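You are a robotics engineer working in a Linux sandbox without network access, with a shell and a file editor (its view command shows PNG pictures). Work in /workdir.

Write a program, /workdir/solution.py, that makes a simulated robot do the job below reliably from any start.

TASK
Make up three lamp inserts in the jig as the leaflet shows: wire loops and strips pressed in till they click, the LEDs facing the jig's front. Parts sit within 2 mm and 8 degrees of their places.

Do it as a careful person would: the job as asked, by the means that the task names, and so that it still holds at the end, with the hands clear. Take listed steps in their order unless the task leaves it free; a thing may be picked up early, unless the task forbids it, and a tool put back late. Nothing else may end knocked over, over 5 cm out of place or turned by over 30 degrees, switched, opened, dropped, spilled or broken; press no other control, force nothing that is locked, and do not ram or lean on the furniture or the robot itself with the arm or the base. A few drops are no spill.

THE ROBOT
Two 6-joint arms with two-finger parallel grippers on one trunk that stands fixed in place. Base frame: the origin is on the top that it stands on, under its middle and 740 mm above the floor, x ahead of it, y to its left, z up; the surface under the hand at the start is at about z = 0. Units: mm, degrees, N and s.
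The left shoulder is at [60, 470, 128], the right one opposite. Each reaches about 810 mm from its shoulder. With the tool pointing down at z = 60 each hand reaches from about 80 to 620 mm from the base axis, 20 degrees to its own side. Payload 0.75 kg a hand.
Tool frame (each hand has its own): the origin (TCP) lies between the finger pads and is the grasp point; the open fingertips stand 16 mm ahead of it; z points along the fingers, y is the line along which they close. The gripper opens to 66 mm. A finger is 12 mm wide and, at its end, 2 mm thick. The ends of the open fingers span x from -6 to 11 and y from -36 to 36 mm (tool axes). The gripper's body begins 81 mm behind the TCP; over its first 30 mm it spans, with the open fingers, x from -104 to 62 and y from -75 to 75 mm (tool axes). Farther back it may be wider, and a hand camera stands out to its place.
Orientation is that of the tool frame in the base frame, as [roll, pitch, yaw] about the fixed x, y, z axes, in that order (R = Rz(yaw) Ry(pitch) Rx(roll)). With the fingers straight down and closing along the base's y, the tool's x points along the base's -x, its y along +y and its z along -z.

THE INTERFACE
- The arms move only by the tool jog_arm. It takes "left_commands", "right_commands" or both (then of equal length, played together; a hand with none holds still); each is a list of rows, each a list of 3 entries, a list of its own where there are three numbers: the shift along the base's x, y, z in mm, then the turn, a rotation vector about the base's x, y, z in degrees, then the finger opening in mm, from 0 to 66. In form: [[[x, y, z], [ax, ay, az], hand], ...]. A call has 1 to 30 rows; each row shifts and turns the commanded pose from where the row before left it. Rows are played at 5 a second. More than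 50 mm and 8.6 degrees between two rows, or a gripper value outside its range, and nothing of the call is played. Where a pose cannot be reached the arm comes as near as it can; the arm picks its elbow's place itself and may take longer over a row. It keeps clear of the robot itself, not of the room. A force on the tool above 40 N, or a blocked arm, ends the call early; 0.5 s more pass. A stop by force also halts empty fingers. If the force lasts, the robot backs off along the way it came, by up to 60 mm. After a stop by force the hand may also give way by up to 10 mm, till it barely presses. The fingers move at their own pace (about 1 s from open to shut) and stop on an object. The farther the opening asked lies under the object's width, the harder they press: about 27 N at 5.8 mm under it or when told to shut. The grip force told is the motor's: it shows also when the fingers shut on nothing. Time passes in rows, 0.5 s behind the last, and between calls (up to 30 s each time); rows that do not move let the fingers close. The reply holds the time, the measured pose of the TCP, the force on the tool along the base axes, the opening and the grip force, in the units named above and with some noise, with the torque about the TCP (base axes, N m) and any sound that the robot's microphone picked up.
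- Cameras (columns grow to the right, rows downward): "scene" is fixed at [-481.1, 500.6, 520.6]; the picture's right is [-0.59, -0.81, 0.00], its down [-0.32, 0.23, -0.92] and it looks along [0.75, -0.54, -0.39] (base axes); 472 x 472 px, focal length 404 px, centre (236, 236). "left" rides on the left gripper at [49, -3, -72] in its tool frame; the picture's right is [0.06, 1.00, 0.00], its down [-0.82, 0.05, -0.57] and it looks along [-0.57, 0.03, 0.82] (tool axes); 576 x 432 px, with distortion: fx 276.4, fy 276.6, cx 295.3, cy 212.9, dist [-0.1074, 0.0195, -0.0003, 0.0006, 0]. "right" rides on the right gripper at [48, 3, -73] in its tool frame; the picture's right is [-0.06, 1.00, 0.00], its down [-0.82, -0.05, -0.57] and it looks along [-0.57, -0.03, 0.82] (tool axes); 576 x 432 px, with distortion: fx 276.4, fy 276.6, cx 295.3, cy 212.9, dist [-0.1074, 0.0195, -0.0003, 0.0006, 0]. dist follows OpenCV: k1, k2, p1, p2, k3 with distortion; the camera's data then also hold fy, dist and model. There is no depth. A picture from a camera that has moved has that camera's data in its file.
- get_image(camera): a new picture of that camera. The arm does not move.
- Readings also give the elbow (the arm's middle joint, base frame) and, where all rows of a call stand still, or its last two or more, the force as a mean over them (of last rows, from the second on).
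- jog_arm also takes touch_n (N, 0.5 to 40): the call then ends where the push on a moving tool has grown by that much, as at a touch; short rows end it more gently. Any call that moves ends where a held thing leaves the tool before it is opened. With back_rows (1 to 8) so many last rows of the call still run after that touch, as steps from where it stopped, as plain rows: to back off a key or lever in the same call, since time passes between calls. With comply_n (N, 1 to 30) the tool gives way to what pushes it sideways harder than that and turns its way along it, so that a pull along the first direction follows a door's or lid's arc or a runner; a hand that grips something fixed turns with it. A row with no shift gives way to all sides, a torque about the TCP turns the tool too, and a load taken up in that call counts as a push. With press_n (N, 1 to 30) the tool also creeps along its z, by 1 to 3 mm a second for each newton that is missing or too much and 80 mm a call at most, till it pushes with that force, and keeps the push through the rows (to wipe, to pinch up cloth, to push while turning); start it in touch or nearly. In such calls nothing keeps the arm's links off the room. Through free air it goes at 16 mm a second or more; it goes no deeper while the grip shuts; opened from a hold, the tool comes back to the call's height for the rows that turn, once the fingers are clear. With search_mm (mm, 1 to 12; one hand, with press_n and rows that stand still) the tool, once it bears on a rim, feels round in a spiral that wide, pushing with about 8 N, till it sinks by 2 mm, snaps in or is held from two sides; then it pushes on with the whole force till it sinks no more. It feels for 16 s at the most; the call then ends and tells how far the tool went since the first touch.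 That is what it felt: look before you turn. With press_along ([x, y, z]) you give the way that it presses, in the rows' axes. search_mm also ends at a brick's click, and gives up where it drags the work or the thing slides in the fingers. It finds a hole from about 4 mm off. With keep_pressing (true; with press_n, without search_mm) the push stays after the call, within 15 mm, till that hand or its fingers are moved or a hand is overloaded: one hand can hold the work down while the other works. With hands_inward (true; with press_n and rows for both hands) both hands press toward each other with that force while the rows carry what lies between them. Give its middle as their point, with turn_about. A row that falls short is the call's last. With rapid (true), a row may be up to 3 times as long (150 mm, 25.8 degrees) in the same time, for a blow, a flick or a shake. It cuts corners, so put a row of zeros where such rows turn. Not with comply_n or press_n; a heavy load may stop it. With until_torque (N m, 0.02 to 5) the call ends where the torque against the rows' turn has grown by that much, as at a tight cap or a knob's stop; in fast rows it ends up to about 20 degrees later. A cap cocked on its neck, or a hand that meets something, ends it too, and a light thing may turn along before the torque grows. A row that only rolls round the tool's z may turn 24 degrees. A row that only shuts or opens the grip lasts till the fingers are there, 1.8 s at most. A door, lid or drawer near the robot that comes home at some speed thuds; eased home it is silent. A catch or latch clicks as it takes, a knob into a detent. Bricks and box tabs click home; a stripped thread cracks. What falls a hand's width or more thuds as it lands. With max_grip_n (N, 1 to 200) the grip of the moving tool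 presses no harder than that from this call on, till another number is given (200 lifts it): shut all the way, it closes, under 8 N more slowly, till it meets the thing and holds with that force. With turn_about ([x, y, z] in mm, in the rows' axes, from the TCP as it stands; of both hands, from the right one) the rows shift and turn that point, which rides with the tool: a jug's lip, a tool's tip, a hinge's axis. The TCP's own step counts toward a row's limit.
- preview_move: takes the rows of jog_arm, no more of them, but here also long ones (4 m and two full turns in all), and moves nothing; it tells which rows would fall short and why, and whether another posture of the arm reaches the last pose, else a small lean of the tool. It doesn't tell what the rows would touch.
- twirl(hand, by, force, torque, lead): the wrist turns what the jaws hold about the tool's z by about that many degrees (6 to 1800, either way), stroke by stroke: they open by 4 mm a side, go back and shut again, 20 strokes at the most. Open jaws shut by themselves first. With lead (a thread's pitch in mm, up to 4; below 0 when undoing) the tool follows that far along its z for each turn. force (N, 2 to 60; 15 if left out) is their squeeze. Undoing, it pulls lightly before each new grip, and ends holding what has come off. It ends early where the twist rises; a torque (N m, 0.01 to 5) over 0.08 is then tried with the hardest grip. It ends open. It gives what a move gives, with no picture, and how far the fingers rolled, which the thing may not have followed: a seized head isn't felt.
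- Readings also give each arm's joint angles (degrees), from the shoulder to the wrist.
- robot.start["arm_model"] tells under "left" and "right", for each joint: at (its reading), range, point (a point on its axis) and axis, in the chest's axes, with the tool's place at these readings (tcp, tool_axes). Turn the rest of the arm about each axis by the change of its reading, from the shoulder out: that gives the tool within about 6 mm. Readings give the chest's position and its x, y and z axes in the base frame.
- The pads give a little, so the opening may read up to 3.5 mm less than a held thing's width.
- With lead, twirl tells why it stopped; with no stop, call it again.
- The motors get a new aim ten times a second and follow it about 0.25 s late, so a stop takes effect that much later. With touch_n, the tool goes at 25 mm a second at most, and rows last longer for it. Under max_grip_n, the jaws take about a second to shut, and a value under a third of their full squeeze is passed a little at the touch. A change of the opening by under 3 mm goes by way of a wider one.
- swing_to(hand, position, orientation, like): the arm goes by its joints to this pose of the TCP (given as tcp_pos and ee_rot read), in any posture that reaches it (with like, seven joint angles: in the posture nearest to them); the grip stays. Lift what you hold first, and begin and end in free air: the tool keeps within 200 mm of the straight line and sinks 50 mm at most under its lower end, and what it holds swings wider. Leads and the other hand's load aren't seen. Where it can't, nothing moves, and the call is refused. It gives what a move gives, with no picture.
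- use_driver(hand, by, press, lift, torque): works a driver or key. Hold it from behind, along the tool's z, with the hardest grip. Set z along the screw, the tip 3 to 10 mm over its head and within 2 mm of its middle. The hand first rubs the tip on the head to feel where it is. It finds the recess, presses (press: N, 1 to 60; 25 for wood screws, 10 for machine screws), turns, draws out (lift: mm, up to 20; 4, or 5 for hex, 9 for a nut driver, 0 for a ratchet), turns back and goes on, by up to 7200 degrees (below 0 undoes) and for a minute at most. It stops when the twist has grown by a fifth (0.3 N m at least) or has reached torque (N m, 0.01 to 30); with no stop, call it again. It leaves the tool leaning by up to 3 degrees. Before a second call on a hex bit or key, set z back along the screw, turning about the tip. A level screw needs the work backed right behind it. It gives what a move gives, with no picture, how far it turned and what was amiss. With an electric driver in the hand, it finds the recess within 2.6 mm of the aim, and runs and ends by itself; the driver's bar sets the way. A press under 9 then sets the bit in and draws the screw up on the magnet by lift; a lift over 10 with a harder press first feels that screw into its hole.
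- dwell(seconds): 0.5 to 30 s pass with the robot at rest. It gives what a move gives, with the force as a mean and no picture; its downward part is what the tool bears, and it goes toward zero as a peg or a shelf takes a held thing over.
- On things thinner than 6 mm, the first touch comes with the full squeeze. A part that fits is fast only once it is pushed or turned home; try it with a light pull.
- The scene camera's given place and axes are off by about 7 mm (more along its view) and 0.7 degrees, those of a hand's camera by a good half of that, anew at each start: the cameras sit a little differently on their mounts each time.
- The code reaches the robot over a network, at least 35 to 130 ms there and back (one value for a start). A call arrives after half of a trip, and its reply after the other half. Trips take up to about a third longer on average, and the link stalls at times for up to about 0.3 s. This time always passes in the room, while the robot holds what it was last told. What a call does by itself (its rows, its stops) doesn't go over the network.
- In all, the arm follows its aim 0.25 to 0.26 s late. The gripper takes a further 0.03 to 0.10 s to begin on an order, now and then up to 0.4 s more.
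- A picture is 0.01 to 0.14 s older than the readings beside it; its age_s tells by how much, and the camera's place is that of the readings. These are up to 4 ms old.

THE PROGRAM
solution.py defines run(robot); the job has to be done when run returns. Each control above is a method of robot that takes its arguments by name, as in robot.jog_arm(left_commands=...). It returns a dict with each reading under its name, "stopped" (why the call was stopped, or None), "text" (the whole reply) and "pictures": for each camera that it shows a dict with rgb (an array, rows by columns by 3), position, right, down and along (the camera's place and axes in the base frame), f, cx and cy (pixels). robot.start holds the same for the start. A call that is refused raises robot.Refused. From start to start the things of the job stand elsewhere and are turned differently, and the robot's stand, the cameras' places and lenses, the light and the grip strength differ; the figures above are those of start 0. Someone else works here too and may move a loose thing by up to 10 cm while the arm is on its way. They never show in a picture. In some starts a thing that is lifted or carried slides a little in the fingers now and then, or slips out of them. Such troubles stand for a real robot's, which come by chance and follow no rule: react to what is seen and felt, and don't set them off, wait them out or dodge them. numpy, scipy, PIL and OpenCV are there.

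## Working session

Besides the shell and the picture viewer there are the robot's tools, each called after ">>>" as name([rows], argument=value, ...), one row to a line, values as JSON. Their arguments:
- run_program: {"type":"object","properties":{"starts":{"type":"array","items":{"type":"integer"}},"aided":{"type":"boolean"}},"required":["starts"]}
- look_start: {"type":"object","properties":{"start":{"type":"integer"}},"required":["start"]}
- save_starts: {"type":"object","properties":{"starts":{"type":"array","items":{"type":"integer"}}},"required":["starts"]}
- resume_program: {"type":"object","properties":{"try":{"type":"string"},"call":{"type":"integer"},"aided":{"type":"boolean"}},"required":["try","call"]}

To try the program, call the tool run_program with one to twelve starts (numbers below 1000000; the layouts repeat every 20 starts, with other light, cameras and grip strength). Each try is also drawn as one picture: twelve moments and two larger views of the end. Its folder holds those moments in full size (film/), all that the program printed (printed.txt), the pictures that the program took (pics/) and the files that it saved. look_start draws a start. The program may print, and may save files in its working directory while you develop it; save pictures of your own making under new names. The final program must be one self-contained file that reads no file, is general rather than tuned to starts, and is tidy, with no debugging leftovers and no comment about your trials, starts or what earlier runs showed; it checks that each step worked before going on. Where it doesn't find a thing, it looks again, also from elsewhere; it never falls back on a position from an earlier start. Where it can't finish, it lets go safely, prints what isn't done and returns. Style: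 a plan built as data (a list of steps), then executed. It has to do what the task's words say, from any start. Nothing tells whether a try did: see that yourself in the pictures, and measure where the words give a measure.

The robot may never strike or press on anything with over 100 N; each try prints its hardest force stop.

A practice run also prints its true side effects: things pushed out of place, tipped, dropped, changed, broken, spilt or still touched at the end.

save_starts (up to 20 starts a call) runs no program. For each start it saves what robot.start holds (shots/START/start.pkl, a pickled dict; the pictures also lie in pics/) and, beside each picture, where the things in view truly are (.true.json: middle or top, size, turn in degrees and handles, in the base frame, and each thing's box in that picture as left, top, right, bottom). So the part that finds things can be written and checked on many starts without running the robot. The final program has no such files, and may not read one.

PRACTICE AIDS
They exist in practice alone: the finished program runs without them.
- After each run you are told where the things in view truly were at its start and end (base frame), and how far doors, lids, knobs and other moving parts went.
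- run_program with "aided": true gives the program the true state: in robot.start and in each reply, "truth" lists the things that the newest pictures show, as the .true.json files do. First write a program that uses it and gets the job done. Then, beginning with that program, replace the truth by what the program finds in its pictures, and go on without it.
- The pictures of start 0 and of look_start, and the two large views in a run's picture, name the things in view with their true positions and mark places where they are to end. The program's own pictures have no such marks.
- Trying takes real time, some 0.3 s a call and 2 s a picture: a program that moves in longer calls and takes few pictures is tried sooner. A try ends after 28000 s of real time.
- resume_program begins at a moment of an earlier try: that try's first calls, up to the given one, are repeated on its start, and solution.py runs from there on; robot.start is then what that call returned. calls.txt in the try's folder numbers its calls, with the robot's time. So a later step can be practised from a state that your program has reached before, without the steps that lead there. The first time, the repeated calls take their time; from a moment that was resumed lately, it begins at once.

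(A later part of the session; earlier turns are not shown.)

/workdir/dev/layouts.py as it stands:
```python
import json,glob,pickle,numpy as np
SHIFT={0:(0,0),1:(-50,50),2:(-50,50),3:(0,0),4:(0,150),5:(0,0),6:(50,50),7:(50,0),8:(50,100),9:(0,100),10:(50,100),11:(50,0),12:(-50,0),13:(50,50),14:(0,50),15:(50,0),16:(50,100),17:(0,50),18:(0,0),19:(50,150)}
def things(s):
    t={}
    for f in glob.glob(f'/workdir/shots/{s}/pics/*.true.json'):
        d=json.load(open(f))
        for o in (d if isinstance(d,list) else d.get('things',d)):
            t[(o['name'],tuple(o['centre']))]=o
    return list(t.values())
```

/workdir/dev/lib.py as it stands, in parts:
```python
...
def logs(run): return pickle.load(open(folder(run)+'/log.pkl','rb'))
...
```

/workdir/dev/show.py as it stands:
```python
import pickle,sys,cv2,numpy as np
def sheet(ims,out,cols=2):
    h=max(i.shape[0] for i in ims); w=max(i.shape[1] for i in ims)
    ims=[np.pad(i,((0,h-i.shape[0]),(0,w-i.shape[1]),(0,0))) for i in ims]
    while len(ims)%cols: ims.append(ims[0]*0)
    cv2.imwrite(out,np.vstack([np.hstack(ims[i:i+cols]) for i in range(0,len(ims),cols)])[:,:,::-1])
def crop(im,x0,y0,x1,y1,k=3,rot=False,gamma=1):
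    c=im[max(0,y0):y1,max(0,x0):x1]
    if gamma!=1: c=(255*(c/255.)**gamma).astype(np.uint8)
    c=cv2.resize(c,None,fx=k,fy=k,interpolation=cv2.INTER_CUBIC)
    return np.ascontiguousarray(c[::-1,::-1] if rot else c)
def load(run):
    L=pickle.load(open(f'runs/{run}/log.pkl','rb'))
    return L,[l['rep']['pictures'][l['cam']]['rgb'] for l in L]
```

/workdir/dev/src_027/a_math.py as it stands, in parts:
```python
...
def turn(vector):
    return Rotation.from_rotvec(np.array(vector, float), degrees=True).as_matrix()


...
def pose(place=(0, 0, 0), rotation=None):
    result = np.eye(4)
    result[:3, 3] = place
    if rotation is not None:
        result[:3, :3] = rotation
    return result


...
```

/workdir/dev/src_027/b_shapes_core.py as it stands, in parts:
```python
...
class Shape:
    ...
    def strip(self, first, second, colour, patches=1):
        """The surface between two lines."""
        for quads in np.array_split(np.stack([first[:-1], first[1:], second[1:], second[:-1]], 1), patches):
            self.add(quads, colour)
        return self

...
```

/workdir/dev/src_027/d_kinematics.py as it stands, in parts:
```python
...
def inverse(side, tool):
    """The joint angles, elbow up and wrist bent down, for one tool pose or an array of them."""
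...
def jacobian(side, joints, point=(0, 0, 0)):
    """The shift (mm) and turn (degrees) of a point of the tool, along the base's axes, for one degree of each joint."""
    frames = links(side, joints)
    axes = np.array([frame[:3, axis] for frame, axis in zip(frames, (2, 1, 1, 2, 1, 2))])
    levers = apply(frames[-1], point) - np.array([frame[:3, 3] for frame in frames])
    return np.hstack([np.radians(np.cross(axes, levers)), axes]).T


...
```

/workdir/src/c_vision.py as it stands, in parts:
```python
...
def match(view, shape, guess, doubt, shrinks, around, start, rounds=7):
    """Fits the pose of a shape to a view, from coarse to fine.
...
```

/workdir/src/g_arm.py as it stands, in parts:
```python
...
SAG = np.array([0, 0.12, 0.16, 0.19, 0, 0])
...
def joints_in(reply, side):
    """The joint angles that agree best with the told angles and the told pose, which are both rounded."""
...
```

```bash
cd /workdir && cat src/k_work.py
```

```text
# ---------------------------------------------------------------- taking a part and putting it in

GRASPING, HOVERING = np.array([(0.8, 0.8, 1.0, 1.5, 1.5, 1.2), (0.6, 0.6, 1.4, 1.5, 1.5, 1.2)])
SEARCH = [(0, 0), (0, 0), (0, 0), (0, 0.9), (0.9, 0), (0, -0.9), (-0.9, 0)]


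def glance(bench, arm, part, grasp, cues):
    """Looks at a strip's face, since the grasp shows only its edge."""
    tools = [part.at @ flat(0, 0, 0, yaw) @ backed(grasp.coming, STANDOFF + 10) for yaw in (40, -40, 28, -28)]
    tools.sort(key=lambda tool: tool[:3, 2] @ part.at[:3, 0] > 0)
    gaps = bench.room(arm).clearance(inverse(arm.side, np.array(tools)))
    if gaps.max() > 8 and bench.reach(arm, tools[np.argmax(gaps > 8)]):
        bench.look(arm, *cues)


def sight(bench, arm, part, cues):
    """Measures a part that is about to be taken. One that has left the table's spot is given up for lost."""
    if not bench.look(arm, *cues)[-1]:
        part.misses += (arm.grasp,)
        if part.parent is None:
            bench.forget(part)
        raise Trouble(f"the {part.kind.name} isn't seen where it was")


def grip(bench, way):
    """Shuts a hand on a part."""
    arm, part, grasp = way.arm, way.part, way.grasp
    if np.isinf(way.cost):
        raise Trouble(f"no hand can take the {part.kind.name} there")
    arm.opening, arm.grasp = grasp.opening, grasp
    cues = [part] if part.parent is None else [part.parent, part]
    bench.make_room(arm, backed(part.at @ grasp.coming, STANDOFF), part.at @ grasp.coming)
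    if part.kind is STRIP:
        glance(bench, arm, part, grasp, cues)
    bench.travel(arm, backed(part.at @ grasp.coming, STANDOFF))
    for distance in (16, 0):
        sight(bench, arm, part, cues)
        arm.settle(backed(part.at @ grasp.coming, distance), TIP, GRASPING * (2.5 if distance else 1), 6)
    before = inv(arm.at) @ part.at
    arm.set_opening(0)
    DEBUG(1, "shut", arm.width, arm.squeeze, twist_of(before @ grasp.coming))
    if not grasp.holds(arm.width):
        part.misses += (grasp,)
        bench.belief.loosen(part.index, SEATED * 2)
        arm.set_opening(grasp.opening)
        raise Trouble(f"the fingers didn't get hold of the {part.kind.name}")
    off = twist_of(pose(-TIP) @ before @ grasp.coming @ pose(TIP)) * (1, 0, 1, 0, 1, 0)
    arm.pinch.put(pose(TIP), PINCHED, arm)
    askew = np.r_[np.zeros(5), grasp.skew / 2]
    part.put(nudge(off) @ pose(-TIP) @ inv(grasp.tool) @ nudge(-askew), 0.7 * askew, arm.pinch)


def pick_up(bench, way):
    grip(bench, way)
    way.arm.glide(pose(Z * HANDLING[way.part.kind].lift) @ way.arm.at, 0.2)


class Insertion:
    """Brings the part that an arm holds into a seat of a holder."""

    def __init__(self, bench, arm, holder, seat, handling=None):
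        self.bench, self.arm, self.part, self.holder, self.seat = bench, arm, bench.held(arm), holder, seat
        self.handling, self.watcher, self.earlier = handling or HANDLING[self.part.kind], None, len(bench.sounds)

    @property
    def point(self):
        return (inv(self.arm.at) @ self.part.at)[:3, 3]

    @property
    def clicked(self):
        """A click that follows a pop may be another part's, so it counts only with this part at its seat."""
        sounds = self.bench.sounds[self.earlier:]
        return sum(sounds) > 0 or sounds[-1:] == [1] and abs(self.left()[2]) < 3.5

    def seated(self, height=0.0, aside=(0, 0)):
        """The tool's pose with the part that far from its seat."""
        return self.holder.at @ self.seat @ pose((*aside, height)) @ inv(self.part.at) @ self.arm.at

    def over(self, height, aside=(0, 0)):
        """The tool's pose, that high over the mouth, from which the shoulder alone lowers the part into it."""
        entered = inverse(self.arm.side, self.seated(self.handling.mouth - 1, aside))
        return forward(self.arm.side, entered + self.arm.shoulder_turn(entered, self.point, height + 1))

    def outlook(self):
        """The tool's pose for a first look at the holder: off to the side, where the hand and its load don't hide it."""
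        tool, target = self.over(18), self.holder.at[:3, 3] + 8 * Z
        camera, sight = (tool @ self.arm.camera.local)[:3, 3], tool[:3, :3] @ turn(Y * -4) @ Z
        shift = target - camera - sight * (target[2] - camera[2]) / sight[2]
        tools = np.array([pose(shift * min(1, most / norm(shift))) @ tool for most in (0, 25, 40, 60)])
        roomy = self.bench.room(self.arm, []).clearance(inverse(self.arm.side, tools)) > 10
        return tools[np.flatnonzero(roomy).max(initial=0)]

    def left(self):
        return self.arm.error(self.seated(), self.point)

    def look(self, slid, *landmarks):
        """Measures the part and its holder. Tells whether both were seen, and the part's place over the seat is well known."""
        bench = self.bench
        if not self.arm.grasp.holds(self.arm.width):
            raise Trouble(f"the {self.part.kind.name} has left the fingers")
        bench.belief.loosen(self.arm.pinch.index, SLID * slid)
        seen = np.any([bench.look(arm, self.part, *landmarks, self.holder) for arm in filter(None, (self.watcher, self.arm))], 0)
        doubt = np.sqrt(np.diag(bench.belief.expect(self.holder, self.part)[1]))
        DEBUG(1, "doubt", seen, doubt, "pinch", bench.belief.mean[self.arm.pinch.index])
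        return seen[0] and seen[-1] and doubt[:2].max() < 1.3

    def post_watcher(self, bearing):
        """Brings the other hand's camera to where it sees the part and its seat."""
        other, place = self.bench.other(self.arm), self.holder.at @ self.seat @ pose(Z * (self.handling.mouth + 8))
        other.opening = WIDE
        postures = [self.arm.joints, *inverse(self.arm.side, np.array([self.outlook(), self.over(14), self.seated()]))]
        tool = self.bench.vantage(other, place, 30, bearing, (130, 160, 195, 235, 280), postures)
        if tool is not None and self.bench.reach(other, tool):
            self.watcher = other

    def approach(self, bearing):
        """Brings the part over its holder, watched by the other hand from that bearing, if any."""
        bench = self.bench
        if bearing is not None:
            self.post_watcher(bearing)
        if not self.watcher:
            bench.make_room(self.arm, self.outlook(), self.seated())
        bench.travel(self.arm, self.outlook())
        bench.belief.loosen(self.holder.index, SEATED * 0.5 * self.handling.clicks)
        self.look(1, *bench.all(JIG))
        self.arm.glide(self.over(12), 0.3)

    def hover(self, aside):
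        """Brings the part just over the mouth, until a look calls for little change. Tells whether it is sure to be there."""
        self.arm.settle(self.over(3.5, aside), self.point, HOVERING * 2, 4)
        for _ in range(3):
            sure = self.look(0.4)
            off = self.arm.error(self.over(3, aside), self.point)
            self.arm.settle(self.over(3, aside), self.point, HOVERING)
            if norm(off[:2]) < 2.2 and norm(off[3:]) < 4:
                return sure
        return False

    def lower(self):
        """Lowers the part to where it is in the funnel or through it."""
        arm, handling = self.arm, self.handling
        for _ in range(4):
            steps = arm.shoulder_turn(arm.joints, self.point, self.left()[2] + handling.throat - 2)
            arm.advance(steps, False)
            if -self.left()[2] < handling.mouth + 1.2:
                return
            DEBUG(1, "lower", self.left())
            arm.note_droop(np.sign(steps), 0.4)

    def ease(self):
        self.arm.push(np.zeros(6), -Z * 2, self.point)
        DEBUG(1, "eased", self.left(), self.clicked, self.arm.reply[self.arm.side + "_ft_force"])

    def press(self):
        """Pushes the part down, the harder the longer it sticks, till it sits firmly; then eases off. Tells whether it is home."""
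        arm, handling, force, before = self.arm, self.handling, 0, np.inf
        for _ in range(24):
            left = self.left()
            height = -left[2]
            DEBUG(1, "press", force, left, self.clicked, arm.reply[arm.side + "_ft_force"])
            stuck, before = before - height < 0.6, height
            if force and stuck and (self.clicked if handling.clicks else height < 1.5):
                self.ease()
                if self.clicked or not handling.clicks:
                    return True
            force += 3 * (stuck or self.clicked and not force)
            limit = 6 if height > handling.throat - 0.5 else handling.push
            if force > limit or height < -4 or norm(left[:2]) > 4 or norm(left[3:]) > 8:
                break
            sinking = 1 if stuck or self.clicked else 3
            arm.push(arm.steps_for(np.r_[0, 0, -sinking, 0.7 * left[3:]], self.point, HOVERING), -Z * force, self.point)
        self.ease()
        return self.clicked

    def run(self):
        """Tries until the part is home, each time a little differently."""
        bearings = {0: 25 if self.part.kind is STRIP else None, 2: 55, 5: 10}
        for attempt, aside in enumerate(SEARCH):
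            if attempt in bearings and not self.clicked:
                self.approach(bearings[attempt])
            if self.clicked or self.hover(aside) or attempt > 2:
                self.lower()
                if self.press():
                    return
                self.bench.belief.loosen(self.arm.depends[:6], ASTRAY / 2)
                self.look(1)
            self.arm.glide(pose(Z * (self.left()[2] + self.handling.mouth + 10)) @ self.arm.at, 0.2)
        raise Trouble(f"the {self.part.kind.name} doesn't go in")

    def let_go(self):
        """Opens the fingers and draws them back. A part that pops out as they open is pressed in again first."""
        arm = self.arm
        for _ in range(3):
            was_clicked = self.clicked
            arm.set_opening(arm.grasp.width + 7)
            if self.clicked or not was_clicked:
                break
            arm.set_opening(0)
            self.press()
        else:
            arm.set_opening(arm.grasp.width + 7)
        clicked = self.clicked
        self.part.put(self.seat, SEATED, self.holder)
        arm.glide(backed(arm.at, STANDOFF), 0.2)
        return clicked and self.bench.sounds[-1] == 1

    def check(self, clicked):
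        """Looks whether the part sits right, and counts whether the parts in its holder are all clicked in."""
        bench, part = self.bench, self.part
        seen = [bench.look(arm, self.holder, part)[-1] for arm in filter(None, (self.arm, self.watcher))]
        off = twist_of(inv(self.seat) @ part.local)
        DEBUG(1, "seated", clicked, seen, off)
        if self.handling.clicks:
            mates = [each for each in bench.things if each.parent is self.holder]
            elsewhere = [each for each in bench.all(LOOP) + bench.all(STRIP) if each.home and each not in mates]
            for each in mates:
                each.home = sum(bench.sounds) >= len(mates + elsewhere) or each is part and clicked
        else:
            part.home = any(seen) and norm(off[:3]) < 2 and norm(off[3:]) < 6
        if not part.home:
            raise Trouble(f"the {part.kind.name} doesn't sit right")


def set_down(bench, arm, spot):
    """Stands the held part on the table."""
    part = bench.held(arm)
    insertion = Insertion(bench, arm, Frame(bench.belief, spot, np.zeros(6)), np.eye(4), HANDLING[CAP])
    bench.travel(arm, insertion.seated(35))
    bench.look(arm, part)
    arm.settle(insertion.seated(7), insertion.point, HOVERING * 3, 4)
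    insertion.press()
    spot = flat(*part.at[:2, 3], 0, yaw_of(part.at))
    insertion.let_go()
    part.put(spot, np.array(STANDING) * (0.1, 0.1, 1, 1, 1, 0.5))
    sight(bench, arm, part, [part])


def put_back(bench, arm):
    """Frees a hand: a strip goes back into its rack, and any other part, or a strip that won't, onto a free spot."""
    part = bench.held(arm)
    if part.kind is STRIP:
        with contextlib.suppress(Trouble):
            insertion = Insertion(bench, arm, bench.all(STRIP_RACK)[0], part.slot, STOWING)
            insertion.run()
            return insertion.let_go()
    spots = np.array([flat(*place, yaw) for place in free_spots(bench) for yaw in range(0, 360, 30)])
    postures = inverse(arm.side, pose(Z * 15) @ spots @ inv(part.at) @ arm.at)
    ease = np.minimum(bench.room(arm, []).clearance(postures), in_range(postures))
    set_down(bench, arm, spots[np.argmax(np.minimum(ease, 12))])


def find_again(bench):
    """Looks for the caps that aren't known, first round the place where one was last seen."""
    place = bench.lost[-1][1] if bench.lost else bench.all(JIG)[0].at[:3, 3] * [1, 1, 0]
    for photo in bench.outlooks(place):
        bench.find_caps([photo])
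        if len(bench.all(CAP)) == 3:
            return


def recover(bench):
    """After a trouble, takes stock of what the hands hold and draws them back from what they may touch."""
    for arm in bench.arms.values():
        with contextlib.suppress(Trouble):
            if arm.reply["stopped"]:
                arm.swing(arm.read + arm.droop)
        part = bench.held(arm)
        if part and not arm.grasp.holds(arm.width):
            bench.forget(part)
            part = None
        if bench.room(arm).clearance(arm.joints)[0] < 8:
            bench.belief.loosen(arm.depends[:6], ASTRAY)
            with contextlib.suppress(Trouble):
                arm.glide(pose(Z * 25) @ arm.at if part else backed(arm.at, STANDOFF), 0.2)


def free_hands(bench):
    for arm in bench.loaded():
        try:
            put_back(bench, arm)
        except Trouble as trouble:
            print(f"putting back: {trouble}")
            DEBUG(1, "TROUBLE", trouble)
            recover(bench)


# ---------------------------------------------------------------- the plan

class Survey:
    name, tries = "find the jig, the racks and the leaflet", 2

    def ready(self, bench):
        return True

    def done(self, bench):
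        return bench.surveyed

    def do(self, bench):
        bench.survey()


class Fit:
    """A part goes into a ring, if it is a cap, or else into a seat of the cap in that ring."""
    tries = 8

    def __init__(self, name, kind, ring, seat):
        self.name, self.kind, self.ring, self.seat = f"{name} in the {('right', 'middle', 'left')[ring]} ring", kind, ring, seat

    def holder(self, bench):
        ring = bench.all(RING)[self.ring]
        return ring if self.kind is CAP else next((cap for cap in bench.all(CAP) if cap.parent is ring and cap.home), None)

    def occupant(self, bench):
        holder = self.holder(bench)
        return next((part for part in bench.all(self.kind) if part.parent is holder and np.allclose(part.nominal, self.seat)), None)

    def ready(self, bench):
        return bench.surveyed and self.holder(bench) is not None

    def done(self, bench):
        return self.ready(bench) and getattr(self.occupant(bench), "home", False)

    def fetch(self, bench):
        """Picks up a part for this step, by a grasp that can also put it in. Gives the arm that holds it."""
        goal, occupant = self.holder(bench).at @ self.seat, self.occupant(bench)
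        if self.kind is CAP and len(bench.all(CAP)) < 3:
            find_again(bench)
        parts = [occupant] if occupant else bench.loose(self.kind)
        if not parts:
            raise Trouble(f"no {self.kind.name} is found")
        way = choose(bench, parts, [goal])
        if self.kind is CAP and way.cost > 12 and (stopover := choose_stopover(bench, parts, goal)).cost + 5 < way.cost:
            DEBUG(1, "stopover", stopover.cost, stopover.arm.side, stopover.part.at[:3, 3], stopover.goal[:3, 3], twist_of(stopover.grasp.coming))
            pick_up(bench, stopover)
            set_down(bench, stopover.arm, stopover.goal)
            way = choose(bench, [stopover.part], [goal])
        DEBUG(1, "chosen", self.kind.name, way.cost, way.arm.side, way.part.at[:3, 3], way.grasp.width, way.grasp.cost)
        pick_up(bench, way)
        return way.arm

    def do(self, bench):
        holder, occupant = self.holder(bench), self.occupant(bench)
        if occupant and HANDLING[self.kind].clicks:
            way = choose(bench, [occupant], [holder.at @ self.seat])
            grip(bench, way)
            insertion = Insertion(bench, way.arm, holder, self.seat)
            insertion.press()
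        else:
            holding = [arm for arm in bench.loaded() if bench.held(arm).kind is self.kind]
            insertion = Insertion(bench, holding[0] if holding else self.fetch(bench), holder, self.seat)
            insertion.run()
        insertion.check(insertion.let_go())


PLAN = ([Survey()]
        + [Fit("cap", CAP, ring, np.eye(4)) for ring in (0, 2, 1)]
        + [Fit(name, LOOP, ring, pose((x, 0, 3.8))) for ring in (2, 1, 0) for name, x in (("back loop", -POST_X), ("front loop", POST_X))]
        + [Fit("strip", STRIP, ring, pose((0, 0, 12.7))) for ring in (0, 1, 2)])


def execute(bench, plan):
    """Always works on the first step that isn't done, so a step that has come undone is done again.

    A part that is still in the hand after every second trouble is put back, to be taken afresh.
    """
    tries = {step: step.tries for step in plan}
    while step := next((step for step in plan if tries[step] and step.ready(bench) and not step.done(bench)), None):
        DEBUG(1, "==", plan.index(step), step.name, bench)
        tries[step] -= 1
        try:
            step.do(bench)
        except Trouble as trouble:
            print(f"{step.name}: {trouble}")
            DEBUG(1, "TROUBLE", trouble)
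            recover(bench)
            if tries[step] % 2 == 0:
                free_hands(bench)


def run(robot):
    bench = Bench(robot)
    execute(bench, PLAN)
    for arm in bench.arms.values():
        with contextlib.suppress(Trouble):
            bench.park(arm)
    undone = [step.name for step in PLAN if not step.done(bench)]
    print("Not done: " + "; ".join(undone) if undone else "All three inserts are made up.")
```

```bash
cd /workdir && ls; ls dev; ls -d tries/* runs/* 2>/dev/null | tail -15; cat dev/build.sh dev/n.sh dev/lib.py dev/raw.py; cat dev/harness.py 2>/dev/null
```

```text
__pycache__
dev
pics
runs
shots
solution.py
src
start0
survey.py
view
base.py
blk.py
build.sh
capposes.pkl
e1.py
e10.py
e11.py
e12.py
e13.py
e2.py
e3.py
e4.py
e5.py
e6.py
e7.py
e8.py
e9.py
ed.py
exp.sh
fixposes.pkl
harness.py
kin.py
layouts.py
lib.py
models.py
mount4.pkl
n.sh
obs.pkl
pics.py
pops.py
raw.py
raw_head.py
rec.py
seen.py
show.py
src_021
src_027
synth.py
tools.py
runs/025_start7
runs/026_start7
runs/027_start20
runs/027_start23
runs/027_start24
runs/027_start25
runs/027_start27
runs/027_start28
runs/027_start29
runs/027_start30
runs/027_start31
runs/027_start32
runs/027_start33
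runs/027_start35
runs/028_start29
#!/bin/bash
# build.sh LAST LOUD [RESUME]
cd /workdir; { cat src/*.py; echo; echo "LAST, LOUD, RESUME = ${1:-99}, ${2:-0}, '${3}'"; cat dev/harness.py; } > solution.py; python3 -m py_compile solution.py
#!/bin/bash
# n.sh RUN FIRST LAST [grep -v pattern]
awk -v a=$2 -v b=$3 '{c=substr($1,2)+0; if (c>=a && c<=b) print}' /workdir/runs/$1/notes.txt | grep -vE "heard None None|${4:-dq \[}" | sed 's/  */ /g; s/\[ /[/g; s/ noise .*//' | cut -c1-${5:-170}
import pickle,time,sys,os,json,glob
for f in sorted(glob.glob('/workdir/src/*.py')): exec(compile(open(f).read(),f,'exec'))
LAST,LOUD,RESUME=99,1,''
for f in ('dev/show.py','dev/layouts.py','dev/harness.py'): exec(open('/workdir/'+f).read())
t=open('/workdir/dev/tools.py').read()
exec(t[t.index('def overlay'):t.index('def light_blob')]); exec(t[t.index('def calibrate'):t.index('def crude_mask')]); exec(t[t.index('def tcp_of'):])
KINDS={v.name:v for v in list(globals().values()) if isinstance(v,Kind)}
def folder(run): return glob.glob(f'/workdir/runs/{run}*')[0]
def logs(run): return pickle.load(open(folder(run)+'/log.pkl','rb'))
def view_of(L,call):
    n,k,r=L[call]; return View(r['pictures'][k['camera']])
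def remake(L,m):
    """view with the fingers masked, and the scenery, for a logged measurement"""
    v=view_of(L,m[0]); hidden=rasterise(apply(inv(m[7]),finger_shape(m[8]).quads),v.f,v.centre,*v.size)[0]>=0
    v.usable=v.usable&(cv2.dilate(hidden.astype(np.uint8),np.ones((3,3),np.uint8))==0)
    def bounds(p): q=v.pixels(p); return q.min(0),q.max(0)
    lo,hi=bounds(apply(m[2],KINDS[m[1]].shape.corners)); around=[]
    for name,at in m[9]:
        p=apply(at,KINDS[name].shape.corners); a,b=bounds(p)
        if p[:,2].max()>20 and (a<hi+8).all() and (b>lo-8).all(): around.append((KINDS[name].shape,at))
    return v,around
# raw.py RUN FIRST LAST side
exec(open('/workdir/dev/lib.py').read())
L,M=logs(sys.argv[1]); side=sys.argv[4]
for c in range(int(sys.argv[2]),int(sys.argv[3])+1):
    n,k,r=L[c]
    rows=k.get(side+'_commands')
    s=''
    if rows: s=f"d={np.sum([x[0] for x in rows],0)} r={np.sum([x[1] for x in rows],0)} g={rows[-1][2]}"
    print(c,n[:3],s,'|',r.get(side+'_tcp_pos'),r.get(side+'_ee_rot'),r.get(side+'_ft_force'),r.get(side+'_gripper_width'),r.get('heard'))


import pickle, time, traceback, os, sys, io
np.set_printoptions(precision=2, suppress=True, linewidth=220)
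NOTES, MEASURES, REC = [], [], None
def DEBUG(level, *what):
    global BENCH
    call = REC.count if REC else 0
    if what[0] == '==':
        BENCH = what[-1]; what = what[:-1] + ('wall', round(time.time() - REC.t0))
        if what[1] >= LAST: raise Enough()
        if what[1] and not os.path.exists(f'state{what[1]}.pkl'): save_state(f'state{what[1]}.pkl', (BENCH, what[1], REC.count))
    if level == 3:
        _, photo, thing, guess, doubt, found, good = what
        MEASURES.append((call, thing.kind.name, guess, found.at, found.score, good, doubt, photo.arm.camera.local, photo.width,
                         [(t.kind.name, inv(photo.at) @ t.at) for t in BENCH.things if t is not thing and t.kind is not LEAFLET]))
        what = ('  see', thing.kind.name, good, round(found.score, 2), 'inn', twist_of(inv(guess) @ found.at), 'prior', np.sqrt(np.diag(doubt)), 'noise', np.sqrt(np.diag(noise_of(found, thing.kind))))
    line = f'[{call}] ' + ' '.join(f'{w:.2f}' if isinstance(w, float) else str(w) for w in what)
    NOTES.append(line)
    if level <= LOUD: print(line)
class Enough(Exception): pass
class Recorder:
    def __init__(s, robot, count=0):
        s._r = robot; s.start = robot.start; s.Refused = robot.Refused; s.log = {count: ('start', {}, robot.start)}; s.t0 = time.time(); s.count = count
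    def __getattr__(s, name):
        def call(**k):
            r = getattr(s._r, name)(**k); s.count += 1; s.log[s.count] = (name, k, r); return r
        return call
def named():
    grasps = {id(g): f'HANDLING[{k}].grasps[{n}]' for k in ('CAP', 'LOOP', 'STRIP') for n, g in enumerate(HANDLING[globals()[k]].grasps)}
    return grasps | {id(v): k for k, v in globals().items() if k != 'Bench' and isinstance(v, (Kind, Recorder)) or k != 'Bench' and isinstance(v, type) and v.__module__ == Kind.__module__}
def save_state(path, state):
    names = named()
    class P(pickle.Pickler):
        def persistent_id(s, o):
            if isinstance(o, Photo): return 'NOTHING'
            return names.get(id(o))
        def reducer_override(s, o):
            if id(type(o)) in names: return object.__new__, (type(o),), o.__dict__
            return NotImplemented
    with open(path, 'wb') as f: P(f).dump(state)
NOTHING = None
def load_state(path):
    class U(pickle.Unpickler):
        def persistent_load(s, k): return eval(k)
    return U(open(path, 'rb')).load()
real_run, RealBench = run, Bench
def resumed(robot):
    global BENCH
    BENCH, first, REC.count = load_state(RESUME); REC.log = {}
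    for k, v in dict(lost=[], surveyed=True, sounds=[1] * sum(t.home for t in BENCH.things if t.kind in (LOOP, STRIP))).items(): BENCH.__dict__.setdefault(k, v)
    for a in BENCH.arms.values(): a.sounds = BENCH.sounds
    for t in BENCH.things: t.__dict__.setdefault('slot', t.nominal)
    return BENCH
def run(robot):
    global REC, Bench
    REC = Recorder(robot)
    try:
        if RESUME:
            b = resumed(robot); Bench = lambda robot: b
        (globals().get('experiment') or real_run)(REC)
    except Enough: pass
    except Exception: DEBUG(0, traceback.format_exc())
    pickle.dump((REC.log, MEASURES), open('log.pkl', 'wb')); open('notes.txt', 'w').write('\n'.join(NOTES))
    print('calls', REC.count, 'pics', sum(n == 'get_image' for n, _, _ in REC.log.values()), 'wall', round(time.time() - REC.t0), 'cpu', round(time.process_time()))
```

```bash
cd /workdir && cat > /tmp/t.py <<'E'
exec(open('/workdir/dev/lib.py').read())
import re
for run in ('027_start24','027_start23','027_start29','027_start28','027_start30'):
    L,M=logs(run)
    print(run,len(L))
    for c,(n,k,r) in L.items():
        t=r.get('text','') if isinstance(r,dict) else ''
        extra=[l for l in t.split('\n') if not re.match(r'\s*(left|right|time|chest|heard|stopped)[_ a-z]*:',l) and l.strip()]
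        extra=[l for l in extra if 'icture' not in l]
        if extra and n!='get_image': print('  ',c,n,list(k)[:1],[e[:150] for e in extra][:3])
E
python3 /tmp/t.py | awk '{k=$0; sub(/^ *[0-9]+ /,"",k); if (k!=p) print; p=k}' | cut -c1-260 | head -60
```

```text
027_start24 1459
   3 jog_arm ['left_commands'] ["left joints allow a turn about the tool's z of: [220.0, -120.0]"]
   4 jog_arm ['right_commands'] ["right joints allow a turn about the tool's z of: [120.0, -220.0]"]
   5 jog_arm ['left_commands'] ["left joints allow a turn about the tool's z of: [20.0, -320.0]"]
   7 jog_arm ['left_commands'] ["left joints allow a turn about the tool's z of: [130.0, -220.0]"]
   9 jog_arm ['left_commands'] ["left joints allow a turn about the tool's z of: [220.0, -130.0]"]
   11 jog_arm ['right_commands'] ["right joints allow a turn about the tool's z of: [170.0, -170.0]"]
   15 jog_arm ['right_commands'] ["right joints allow a turn about the tool's z of: [320.0, -20.0]"]
   17 jog_arm ['left_commands'] ["left joints allow a turn about the tool's z of: [100.0, -240.0]"]
   27 jog_arm ['left_commands'] ["left joints allow a turn about the tool's z of: [140.0, -200.0]"]
   59 jog_arm ['right_commands'] ["right joints allow a turn about the tool's z of: [100.0, -250.0]"]
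   60 jog_arm ['left_commands'] ["left joints allow a turn about the tool's z of: [140.0, -200.0]"]
   103 jog_arm ['right_commands'] ["right joints allow a turn about the tool's z of: [80.0, -160.0]"]
   104 jog_arm ['left_commands'] ["left joints allow a turn about the tool's z of: [140.0, -200.0]"]
   174 jog_arm ['right_commands'] ["right joints allow a turn about the tool's z of: [100.0, -250.0]"]
   175 jog_arm ['left_commands'] ["left joints allow a turn about the tool's z of: [140.0, -200.0]"]
   218 jog_arm ['right_commands'] ["right joints allow a turn about the tool's z of: [70.0, -150.0]"]
   219 jog_arm ['left_commands'] ["left joints allow a turn about the tool's z of: [140.0, -200.0]"]
   253 jog_arm ['left_commands'] ["left joints allow a turn about the tool's z of: [30.0, -310.0]"]
   272 jog_arm ['left_commands'] ["left joints allow a turn about the tool's z of: [140.0, -200.0]"]
   302 jog_arm ['right_commands'] ["right joints allow a turn about the tool's z of: [100.0, -250.0]"]
   303 jog_arm ['left_commands'] ["left joints allow a turn about the tool's z of: [140.0, -200.0]"]
   349 jog_arm ['right_commands'] ["right joints allow a turn about the tool's z of: [70.0, -110.0]"]
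   350 jog_arm ['left_commands'] ["left joints allow a turn about the tool's z of: [140.0, -200.0]"]
   417 jog_arm ['right_commands'] ["right joints allow a turn about the tool's z of: [100.0, -250.0]"]
   418 jog_arm ['left_commands'] ["left joints allow a turn about the tool's z of: [140.0, -200.0]"]
   471 jog_arm ['right_commands'] ["right joints allow a turn about the tool's z of: [70.0, -110.0]"]
   472 jog_arm ['left_commands'] ["left joints allow a turn about the tool's z of: [140.0, -200.0]"]
   506 jog_arm ['left_commands'] ["left joints allow a turn about the tool's z of: [40.0, -310.0]"]
   508 jog_arm ['left_commands'] ["left joints allow a turn about the tool's z of: [30.0, -310.0]"]
   524 jog_arm ['left_commands'] ["left joints allow a turn about the tool's z of: [140.0, -200.0]"]
   557 jog_arm ['right_commands'] ["right joints allow a turn about the tool's z of: [100.0, -250.0]"]
   558 jog_arm ['left_commands'] ["left joints allow a turn about the tool's z of: [140.0, -200.0]"]
   607 jog_arm ['right_commands'] ["right joints allow a turn about the tool's z of: [70.0, -110.0]"]
   608 jog_arm ['left_commands'] ["left joints allow a turn about the tool's z of: [140.0, -200.0]"]
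   673 jog_arm ['right_commands'] ["right joints allow a turn about the tool's z of: [80.0, -270.0]"]
   674 jog_arm ['left_commands'] ["left joints allow a turn about the tool's z of: [140.0, -200.0]"]
   728 jog_arm ['right_commands'] ["right joints allow a turn about the tool's z of: [70.0, -110.0]"]
   729 jog_arm ['left_commands'] ["left joints allow a turn about the tool's z of: [140.0, -200.0]"]
   765 jog_arm ['left_commands'] ["left joints allow a turn about the tool's z of: [30.0, -310.0]"]
   778 jog_arm ['left_commands'] ["left joints allow a turn about the tool's z of: [30.0, -320.0]"]
   782 jog_arm ['left_commands'] ["left joints allow a turn about the tool's z of: [30.0, -310.0]"]
   783 jog_arm ['left_commands'] ["left joints allow a turn about the tool's z of: [30.0, -320.0]"]
   790 jog_arm ['left_commands'] ["left joints allow a turn about the tool's z of: [140.0, -200.0]"]
   820 jog_arm ['right_commands'] ["right joints allow a turn about the tool's z of: [80.0, -270.0]"]
   821 jog_arm ['left_commands'] ["left joints allow a turn about the tool's z of: [140.0, -200.0]"]
   865 jog_arm ['right_commands'] ["right joints allow a turn about the tool's z of: [70.0, -110.0]"]
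   866 jog_arm ['left_commands'] ["left joints allow a turn about the tool's z of: [140.0, -200.0]"]
   926 jog_arm ['right_commands'] ["right joints allow a turn about the tool's z of: [80.0, -270.0]"]
   927 jog_arm ['left_commands'] ["left joints allow a turn about the tool's z of: [140.0, -200.0]"]
   974 jog_arm ['right_commands'] ["right joints allow a turn about the tool's z of: [70.0, -110.0]"]
   975 jog_arm ['left_commands'] ["left joints allow a turn about the tool's z of: [140.0, -200.0]"]
   986 jog_arm ['left_commands'] ["left joints allow a turn about the tool's z of: [140.0, -200.0]", 'stopped in row 2 (left hand): the held thing left the tool; the commanded pose is now the measured one']
   988 jog_arm ['right_commands'] ["right joints allow a turn about the tool's z of: [170.0, -170.0]"]
   989 jog_arm ['left_commands'] ["left joints allow a turn about the tool's z of: [170.0, -170.0]"]
   991 jog_arm ['left_commands'] ["left joints allow a turn about the tool's z of: [270.0, -70.0]"]
   993 jog_arm ['left_commands'] ["left joints allow a turn about the tool's z of: [230.0, -110.0]"]
   995 jog_arm ['left_commands'] ["left joints allow a turn about the tool's z of: [330.0, -20.0]"]
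   997 jog_arm ['right_commands'] ["right joints allow a turn about the tool's z of: [260.0, -80.0]"]
   1000 jog_arm ['right_commands'] ["right joints allow a turn about the tool's z of: [140.0, -200.0]"]Traceback (most recent call last):
  File "/tmp/t.py", line 10, in <module>
    if extra and n!='get_image': print('  ',c,n,list(k)[:1],[e[:150] for e in extra][:3])
                                 ~~~~~^^^^^^^^^^^^^^^^^^^^^^^^^^^^^^^^^^^^^^^^^^^^^^^^^^^
BrokenPipeError: [Errno 32] Broken pipe
```

```bash
cd /workdir && sed -i "s/if 'icture' not in l/if 'icture' not in l and 'joints allow' not in l/" /tmp/t.py && python3 /tmp/t.py | awk '{k=$0; sub(/^ *[0-9]+ /,"",k); if (k!=p) print; p=k}' | cut -c1-330 | head -40; python3 - <<'E'
exec(open('/workdir/dev/lib.py').read())
L,M=logs('027_start24')
print(L[1200][2].keys()); print(L[1200][2]['text'])
E
```

```text
027_start24 1459
   986 jog_arm ['left_commands'] ['stopped in row 2 (left hand): the held thing left the tool; the commanded pose is now the measured one']
027_start23 6
027_start29 251
   58 jog_arm ['left_commands'] ["left hand out of reach, approached as far as the arm can: row 3 (row 3: the arm would meet the robot's body; short by 4.0 mm and 1.0 degrees)"]
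   63 jog_arm ['left_commands'] ["left hand out of reach, approached as far as the arm can: row 2 (row 2: the arm would meet the robot's body; short by 6.0 mm and 0.0 degrees)"]
027_start28 443
027_start30 684
dict_keys(['stopped', 'text', 'time_s', 'left_tcp_pos', 'left_ee_rot', 'left_ft_force', 'left_moment', 'left_gripper_width', 'left_finger_force', 'left_joint angles', 'left_elbow', 'right_tcp_pos', 'right_ee_rot', 'right_ft_force', 'right_moment', 'right_gripper_width', 'right_finger_force', 'right_joint angles', 'right_elbow', "right joints allow a turn about the tool's z of", 'chest position', 'chest axes', 'pictures'])
time_s: 1350.2
left_tcp_pos: [311.9, 429.7, 352.1]
left_ee_rot: [178.9, -0.6, 168.1]
left_ft_force: [1.1, -1.4, -0.1]
left_moment: [0.01, -0.1, 0.07]
left_gripper_width: 8.8
left_finger_force: 0.1
left_joint angles: [10.0, -14.7, 0.0, 81.4, -1.3, 113.9, -2.4]
left_elbow: [42.0, 472.7, 433.2]
right_tcp_pos: [283.7, 142.4, 57.6]
right_ee_rot: [-178.5, 36.9, -86.8]
right_ft_force: [0.2, 1.7, 2.0]
right_moment: [0.01, -0.08, 0.1]
right_gripper_width: 1.4
right_finger_force: 33.1
right_joint angles: [65.4, 44.6, 0.0, 61.4, 22.5, 42.1, -39.9]
right_elbow: [165.2, -240.0, 299.8]
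right joints allow a turn about the tool's z of: [210.0, -130.0]
chest position: [0.0, 0.2, 128.0]
chest axes: [[1.0, 0.0, 0.0], [0.0, 1.0, 0.0], [0.0, 0.0, 1.0]]
```

```bash
cd /workdir && cat > /tmp/t.py <<'E'
exec(open('/workdir/dev/lib.py').read())
for run in sys.argv[1:]:
  L,M=logs(run)
  for side in ('right','left'):
    T=None; out=[]
    for c,(n,k,r) in L.items():
        if n=='swing_to' and k['hand']==side:
            T=pose(k['position'],Rotation.from_euler('xyz',k['orientation'],degrees=True).as_matrix()); print('swing',c)
        if n=='jog_arm' and side+'_commands' in k:
            rows=k[side+'_commands']
            for s,t,g in rows: T=pose(T[:3,3]+s,turn(t)@T[:3,:3])
            q=joints_in(r,side); lead=inverse(side,T)-q-SAG*jacobian(side,q)[2]
            out.append((c,lead))
    cs=np.array([o[0] for o in out]); ls=np.array([o[1] for o in out])
    print(run,side)
    for a in range(0,cs.max(),100):
        m=(cs>=a)&(cs<a+100)
        if m.any(): print('  ',a,m.sum(),np.median(ls[m],0),ls[m].std(0))
E
OMP_NUM_THREADS=1 python3 /tmp/t.py 027_start24 027_start30
```

```text
swing 2
027_start24 right
   0 5 [ 0.07  0.6   0.67 -0.06  0.02 -0.11] [0.37 0.49 0.56 0.18 0.1  0.56]
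   100 2 [ 0.09  0.13  0.36 -0.12  0.02  0.32] [0.24 0.43 0.46 0.24 0.22 0.43]
   200 1 [ 0.22  0.89 -0.26  0.04  0.09  0.68] [0. 0. 0. 0. 0. 0.]
   300 2 [-0.05  0.04  0.6  -0.49 -0.35  0.45] [0.25 0.74 0.66 0.05 0.15 0.33]
   400 2 [ 0.06  0.32  0.31 -0.02  0.15  0.16] [0.26 0.66 0.44 0.39 0.34 0.71]
   500 1 [-0.31 -0.53  1.1  -0.21 -0.76  0.13] [0. 0. 0. 0. 0. 0.]
   600 2 [ 0.18  0.34  0.42 -0.68  0.2   0.83] [0.35 0.55 0.56 0.31 0.39 0.11]
   700 1 [ 0.29  0.69 -0.2   0.33  0.02  0.27] [0. 0. 0. 0. 0. 0.]
   800 2 [ 0.31  0.08  0.53 -0.27  0.3   0.81] [0.24 0.73 0.72 0.37 0.26 0.28]
   900 5 [ 0.24  1.06  0.27 -0.3  -0.2   0.18] [0.32 0.77 0.63 0.81 0.27 0.69]
   1000 15 [ 0.29  0.23  0.12 -0.21 -0.32  0.8 ] [0.36 0.65 0.94 0.47 0.6  0.4 ]
   1100 34 [ 0.24  1.56 -0.9  -0.73  0.1   1.34] [0.23 0.4  0.4  0.57 0.24 0.76]
   1200 85 [ 0.32  1.6  -0.89 -0.79  0.24  1.4 ] [0.14 0.54 0.34 0.45 0.27 0.41]
   1300 86 [ 0.25  1.66 -0.96  0.2   0.27  0.69] [0.15 0.52 0.61 0.45 0.48 0.56]
   1400 50 [ 0.33  1.7  -1.28 -0.69  0.43  1.38] [0.11 0.53 0.43 0.5  0.39 0.65]
swing 1
swing 987
027_start24 left
   0 67 [ 0.01  0.42  0.32  0.02 -0.13  0.07] [0.11 0.66 0.37 0.11 0.24 0.4 ]
   100 73 [ 0.    0.46  0.11  0.01 -0.05 -0.02] [0.07 0.68 0.27 0.13 0.21 0.37]
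   200 75 [-0.13  0.28  0.35 -0.09  0.    0.06] [0.16 0.63 0.35 0.11 0.23 0.38]
   300 71 [-0.13  0.26  0.22 -0.11 -0.   -0.08] [0.08 0.61 0.23 0.11 0.2  0.39]
   400 73 [-0.14  0.46  0.25 -0.11  0.01 -0.07] [0.06 0.74 0.3  0.11 0.23 0.35]
   500 76 [-0.33  0.39  0.17 -0.1  -0.06 -0.24] [0.2  0.6  0.29 0.15 0.19 0.47]
   600 74 [-0.35  0.58  0.3  -0.15 -0.18 -0.35] [0.09 0.67 0.31 0.1  0.19 0.42]
   700 76 [-0.4   0.35  0.21 -0.06 -0.05 -0.91] [0.25 0.55 0.31 0.14 0.21 0.52]
   800 70 [-0.29  0.54  0.14 -0.12  0.14 -0.65] [0.09 0.67 0.32 0.12 0.18 0.39]
   900 67 [-0.31  0.65 -0.11 -0.08  0.25 -0.89] [0.09 0.63 0.38 0.12 0.21 0.36]
   1000 47 [-0.07  0.24  0.2   0.02  0.01  0.04] [0.28 0.44 0.56 0.17 0.31 0.44]
   1100 49 [ 0.01  0.32 -0.07 -0.04  0.05  0.06] [0.16 0.66 0.37 0.17 0.25 0.36]
   1200 1 [-0.63  0.8   1.06  2.3  -0.3  -2.74] [0. 0. 0. 0. 0. 0.]
   1300 1 [-0.16  0.86 -0.67 -0.22  0.15 -0.15] [0. 0. 0. 0. 0. 0.]
   1400 2 [-0.4   0.53  0.45  0.57 -0.12 -1.05] [0.23 0.09 0.63 0.89 0.09 0.7 ]
swing 2
027_start30 right
   0 12 [-0.11  0.49 -0.05 -0.13  0.07  0.09] [0.16 0.53 0.48 0.24 0.16 0.49]
   100 72 [-0.1   0.5   0.18 -0.03  0.04  0.08] [0.16 0.69 0.45 0.27 0.31 0.45]
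   200 76 [-0.13  0.9  -0.23  0.13  0.16  0.31] [0.06 0.6  0.42 0.16 0.27 0.41]
   300 75 [-0.18  1.13 -0.29  0.17  0.16  0.37] [0.07 0.79 0.39 0.18 0.19 0.33]
   400 76 [-0.12  0.88 -0.23  0.23  0.08  0.17] [0.07 0.73 0.48 0.12 0.29 0.41]
   500 45 [-0.17  0.73 -0.91  0.29  0.45 -0.22] [0.07 0.6  0.54 0.17 0.41 0.44]
   600 4 [-0.15  0.15  0.82 -0.09 -0.63 -0.02] [0.21 0.58 0.58 0.3  0.36 0.36]
swing 1
027_start30 left
   0 60 [ 0.06  0.39  0.23 -0.07  0.02  0.22] [0.16 0.58 0.33 0.11 0.18 0.34]
   100 2 [-0.32 -0.07  1.17  0.05 -0.13 -0.44] [0.13 0.39 0.08 0.27 0.19 0.06]
   200 2 [-0.12  0.53 -0.09 -0.16  0.37  0.23] [0.28 0.04 0.13 0.38 0.09 0.44]
   300 4 [ 0.08  0.46 -0.09 -0.06  0.    0.26] [0.26 0.34 0.28 0.3  0.28 0.45]
   400 2 [ 0.38 -0.01  0.49  0.36 -0.09  0.04] [0.1  0.43 0.8  0.41 0.29 0.43]
   500 35 [0.06 0.19 0.56 0.04 0.09 0.23] [0.18 0.53 0.49 0.27 0.23 0.45]
   600 57 [0.09 0.06 0.38 0.12 0.12 0.01] [0.16 0.59 0.35 0.38 0.25 0.4 ]
```

```bash
cd /workdir && head -c 1500 runs/027_start24/calls.txt; echo; cat > /tmp/t.py <<'E'
exec(open('/workdir/dev/lib.py').read())
for run in sys.argv[1:]:
  L,M=logs(run)
  for side in ('right','left'):
   for dp,dr in ((9,9),(1,9),(9,1),(1,1),(2,2),(0,9)):
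    T=None; out=[]
    for c,(n,k,r) in L.items():
        if n=='swing_to' and k['hand']==side:
            T=pose(k['position'],Rotation.from_euler('xyz',k['orientation'],degrees=True).as_matrix())
        if n=='jog_arm' and side+'_commands' in k:
            rows=k[side+'_commands']
            for s,t,g in rows: T=pose(T[:3,3]+np.round(s,dp),turn(np.round(t,dr))@T[:3,:3])
            q=joints_in(r,side); lead=inverse(side,T)-q-SAG*jacobian(side,q)[2]
            out.append((c,lead))
    cs=np.array([o[0] for o in out]); ls=np.array([o[1] for o in out])
    med=[np.median(ls[m],0) for a in range(0,cs.max(),100) if (m:=(cs>=a)&(cs<a+100)).sum()>30]
    print(run,side,dp,dr,np.mean(med,0),np.std(med,0))
E
OMP_NUM_THREADS=1 python3 /tmp/t.py 027_start24 027_start30
```

```text
1 1.1 s swing_to
2 1.9 s swing_to
3 3.5 s jog_arm
4 5.5 s jog_arm
5 11.7 s jog_arm
6 11.8 s get_image
7 16.6 s jog_arm
8 16.7 s get_image
9 19.4 s jog_arm
10 19.5 s get_image
11 22.2 s jog_arm
12 22.3 s get_image
13 24.0 s jog_arm
14 24.1 s get_image
15 29.2 s jog_arm
16 29.3 s get_image
17 38.0 s jog_arm
18 38.1 s get_image
19 39.7 s jog_arm
20 39.8 s get_image
21 41.1 s jog_arm
22 42.2 s jog_arm
23 43.2 s jog_arm
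24 44.2 s jog_arm
25 45.4 s jog_arm
26 47.2 s jog_arm
27 50.2 s jog_arm
28 50.3 s get_image
29 52.2 s jog_arm
30 53.2 s jog_arm
31 53.3 s get_image
32 54.5 s jog_arm
33 55.5 s jog_arm
34 56.5 s jog_arm
35 57.6 s jog_arm
36 58.6 s jog_arm
37 59.6 s jog_arm
38 60.6 s jog_arm
39 60.7 s get_image
40 62.6 s jog_arm
41 63.6 s jog_arm
42 63.8 s get_image
43 65.0 s jog_arm
44 66.0 s jog_arm
45 67.1 s jog_arm
46 68.1 s jog_arm
47 69.1 s jog_arm
48 70.2 s jog_arm
49 71.2 s jog_arm
50 72.2 s jog_arm
51 73.2 s jog_arm
52 74.2 s jog_arm
53 75.3 s jog_arm
54 76.3 s jog_arm
55 77.3 s jog_arm
56 78.3 s jog_arm
57 78.4 s get_image
58 80.3 s jog_arm
59 85.9 s jog_arm
60 87.2 s jog_arm
61 87.3 s get_image
62 87.7 s get_image
63 89.6 s jog_arm
64 90.6 s jog_arm
65 90.7 s get_image
66 90.9 s get_image
67 92.2 s jog_arm
68 93.2 s jog_arm
69 94.2 s jog_arm
70 95.2 s jog_arm
71 96.3 s jog_arm
72 96.4 s get_image
73 96.6 s get_image
74 98.5 s jog_arm
75 99.5 s jog_arm
76 99.6 s get_image
77 99.8 s get_image
78 101.1 s jog_arm
79 102.2 s jog_arm
80 103.3 s jog_arm
81 104.3 s jog_arm
82 105.
027_start24 right 9 9 [ 0.28  1.63 -1.01 -0.5   0.26  1.2 ] [0.04 0.06 0.16 0.41 0.12 0.3 ]
027_start24 right 1 9 [ 0.13  1.21 -0.78 -0.43  0.45  1.02] [0.04 0.09 0.15 0.45 0.12 0.41]
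027_start24 right 9 1 [ 0.6   1.47 -0.49 -1.58 -0.13  2.2 ] [0.23 0.39 0.72 0.85 1.16 0.52]
027_start24 right 1 1 [ 0.44  1.08 -0.26 -1.51  0.02  1.98] [0.21 0.34 0.67 0.83 1.12 0.6 ]
027_start24 right 2 2 [ 0.29  1.59 -0.96 -0.49  0.28  1.16] [0.04 0.05 0.15 0.42 0.13 0.33]
027_start24 right 0 9 [ 0.39  3.63 -4.43 -0.58  1.63  1.47] [0.14 0.85 2.77 0.87 1.96 1.13]
027_start24 left 9 9 [-0.18  0.41  0.17 -0.07 -0.   -0.25] [0.14 0.13 0.13 0.05 0.11 0.35]
027_start24 left 1 9 [ 0.    0.37  0.19 -0.06  0.03 -0.06] [0.04 0.13 0.09 0.05 0.08 0.24]
027_start24 left 9 1 [-0.05  1.   -0.92 -0.46  1.44 -0.17] [0.25 0.68 0.95 0.78 1.24 0.38]
027_start24 left 1 1 [ 0.12  0.96 -0.91 -0.45  1.48 -0.  ] [0.34 0.63 0.93 0.77 1.29 0.38]
027_start24 left 2 2 [-0.18  0.36  0.25 -0.06 -0.11 -0.11] [0.15 0.11 0.15 0.02 0.11 0.26]
027_start24 left 0 9 [ 4.39  4.81  2.24  0.01 -6.47  4.42] [2.84 3.67 2.26 0.08 5.36 2.73]
027_start30 right 9 9 [-0.14  0.83 -0.3   0.16  0.18  0.14] [0.03 0.21 0.35 0.11 0.14 0.21]
027_start30 right 1 9 [-0.11  0.33  0.43  0.17 -0.12  0.16] [0.05 0.27 0.05 0.09 0.04 0.2 ]
027_start30 right 9 1 [-0.08  0.44  0.37  0.09 -0.48  0.74] [0.11 0.27 0.32 0.36 0.24 0.64]
027_start30 right 1 1 [-0.05 -0.02  1.1   0.11 -0.76  0.77] [0.1  0.37 0.21 0.37 0.23 0.66]
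027_start30 right 2 2 [-0.09  0.8  -0.26 -0.    0.15  0.14] [0.02 0.21 0.35 0.04 0.15 0.2 ]
027_start30 right 0 9 [ 0.57  3.43 -6.37 -0.3   3.41  1.11] [0.26 2.23 4.97 0.65 2.92 0.78]
027_start30 left 9 9 [0.07 0.21 0.39 0.03 0.07 0.15] [0.01 0.13 0.13 0.08 0.04 0.1 ]
027_start30 left 1 9 [-0.01  0.25  0.31 -0.01  0.01  0.12] [0.03 0.15 0.09 0.04 0.02 0.04]
027_start30 left 9 1 [-0.01  0.04  0.7  -0.22 -0.35  1.32] [0.07 0.17 0.1  0.18 0.2  0.6 ]
027_start30 left 1 1 [-0.09  0.07  0.64 -0.25 -0.41  1.3 ] [0.11 0.18 0.04 0.16 0.21 0.61]
027_start30 left 2 2 [0.1  0.25 0.31 0.12 0.18 0.08] [0.04 0.11 0.12 0.14 0.08 0.1 ]
027_start30 left 0 9 [ 0.97 -1.24  1.68  0.62  0.64  0.04] [0.33 0.68 0.35 0.54 0.55 0.64]
```

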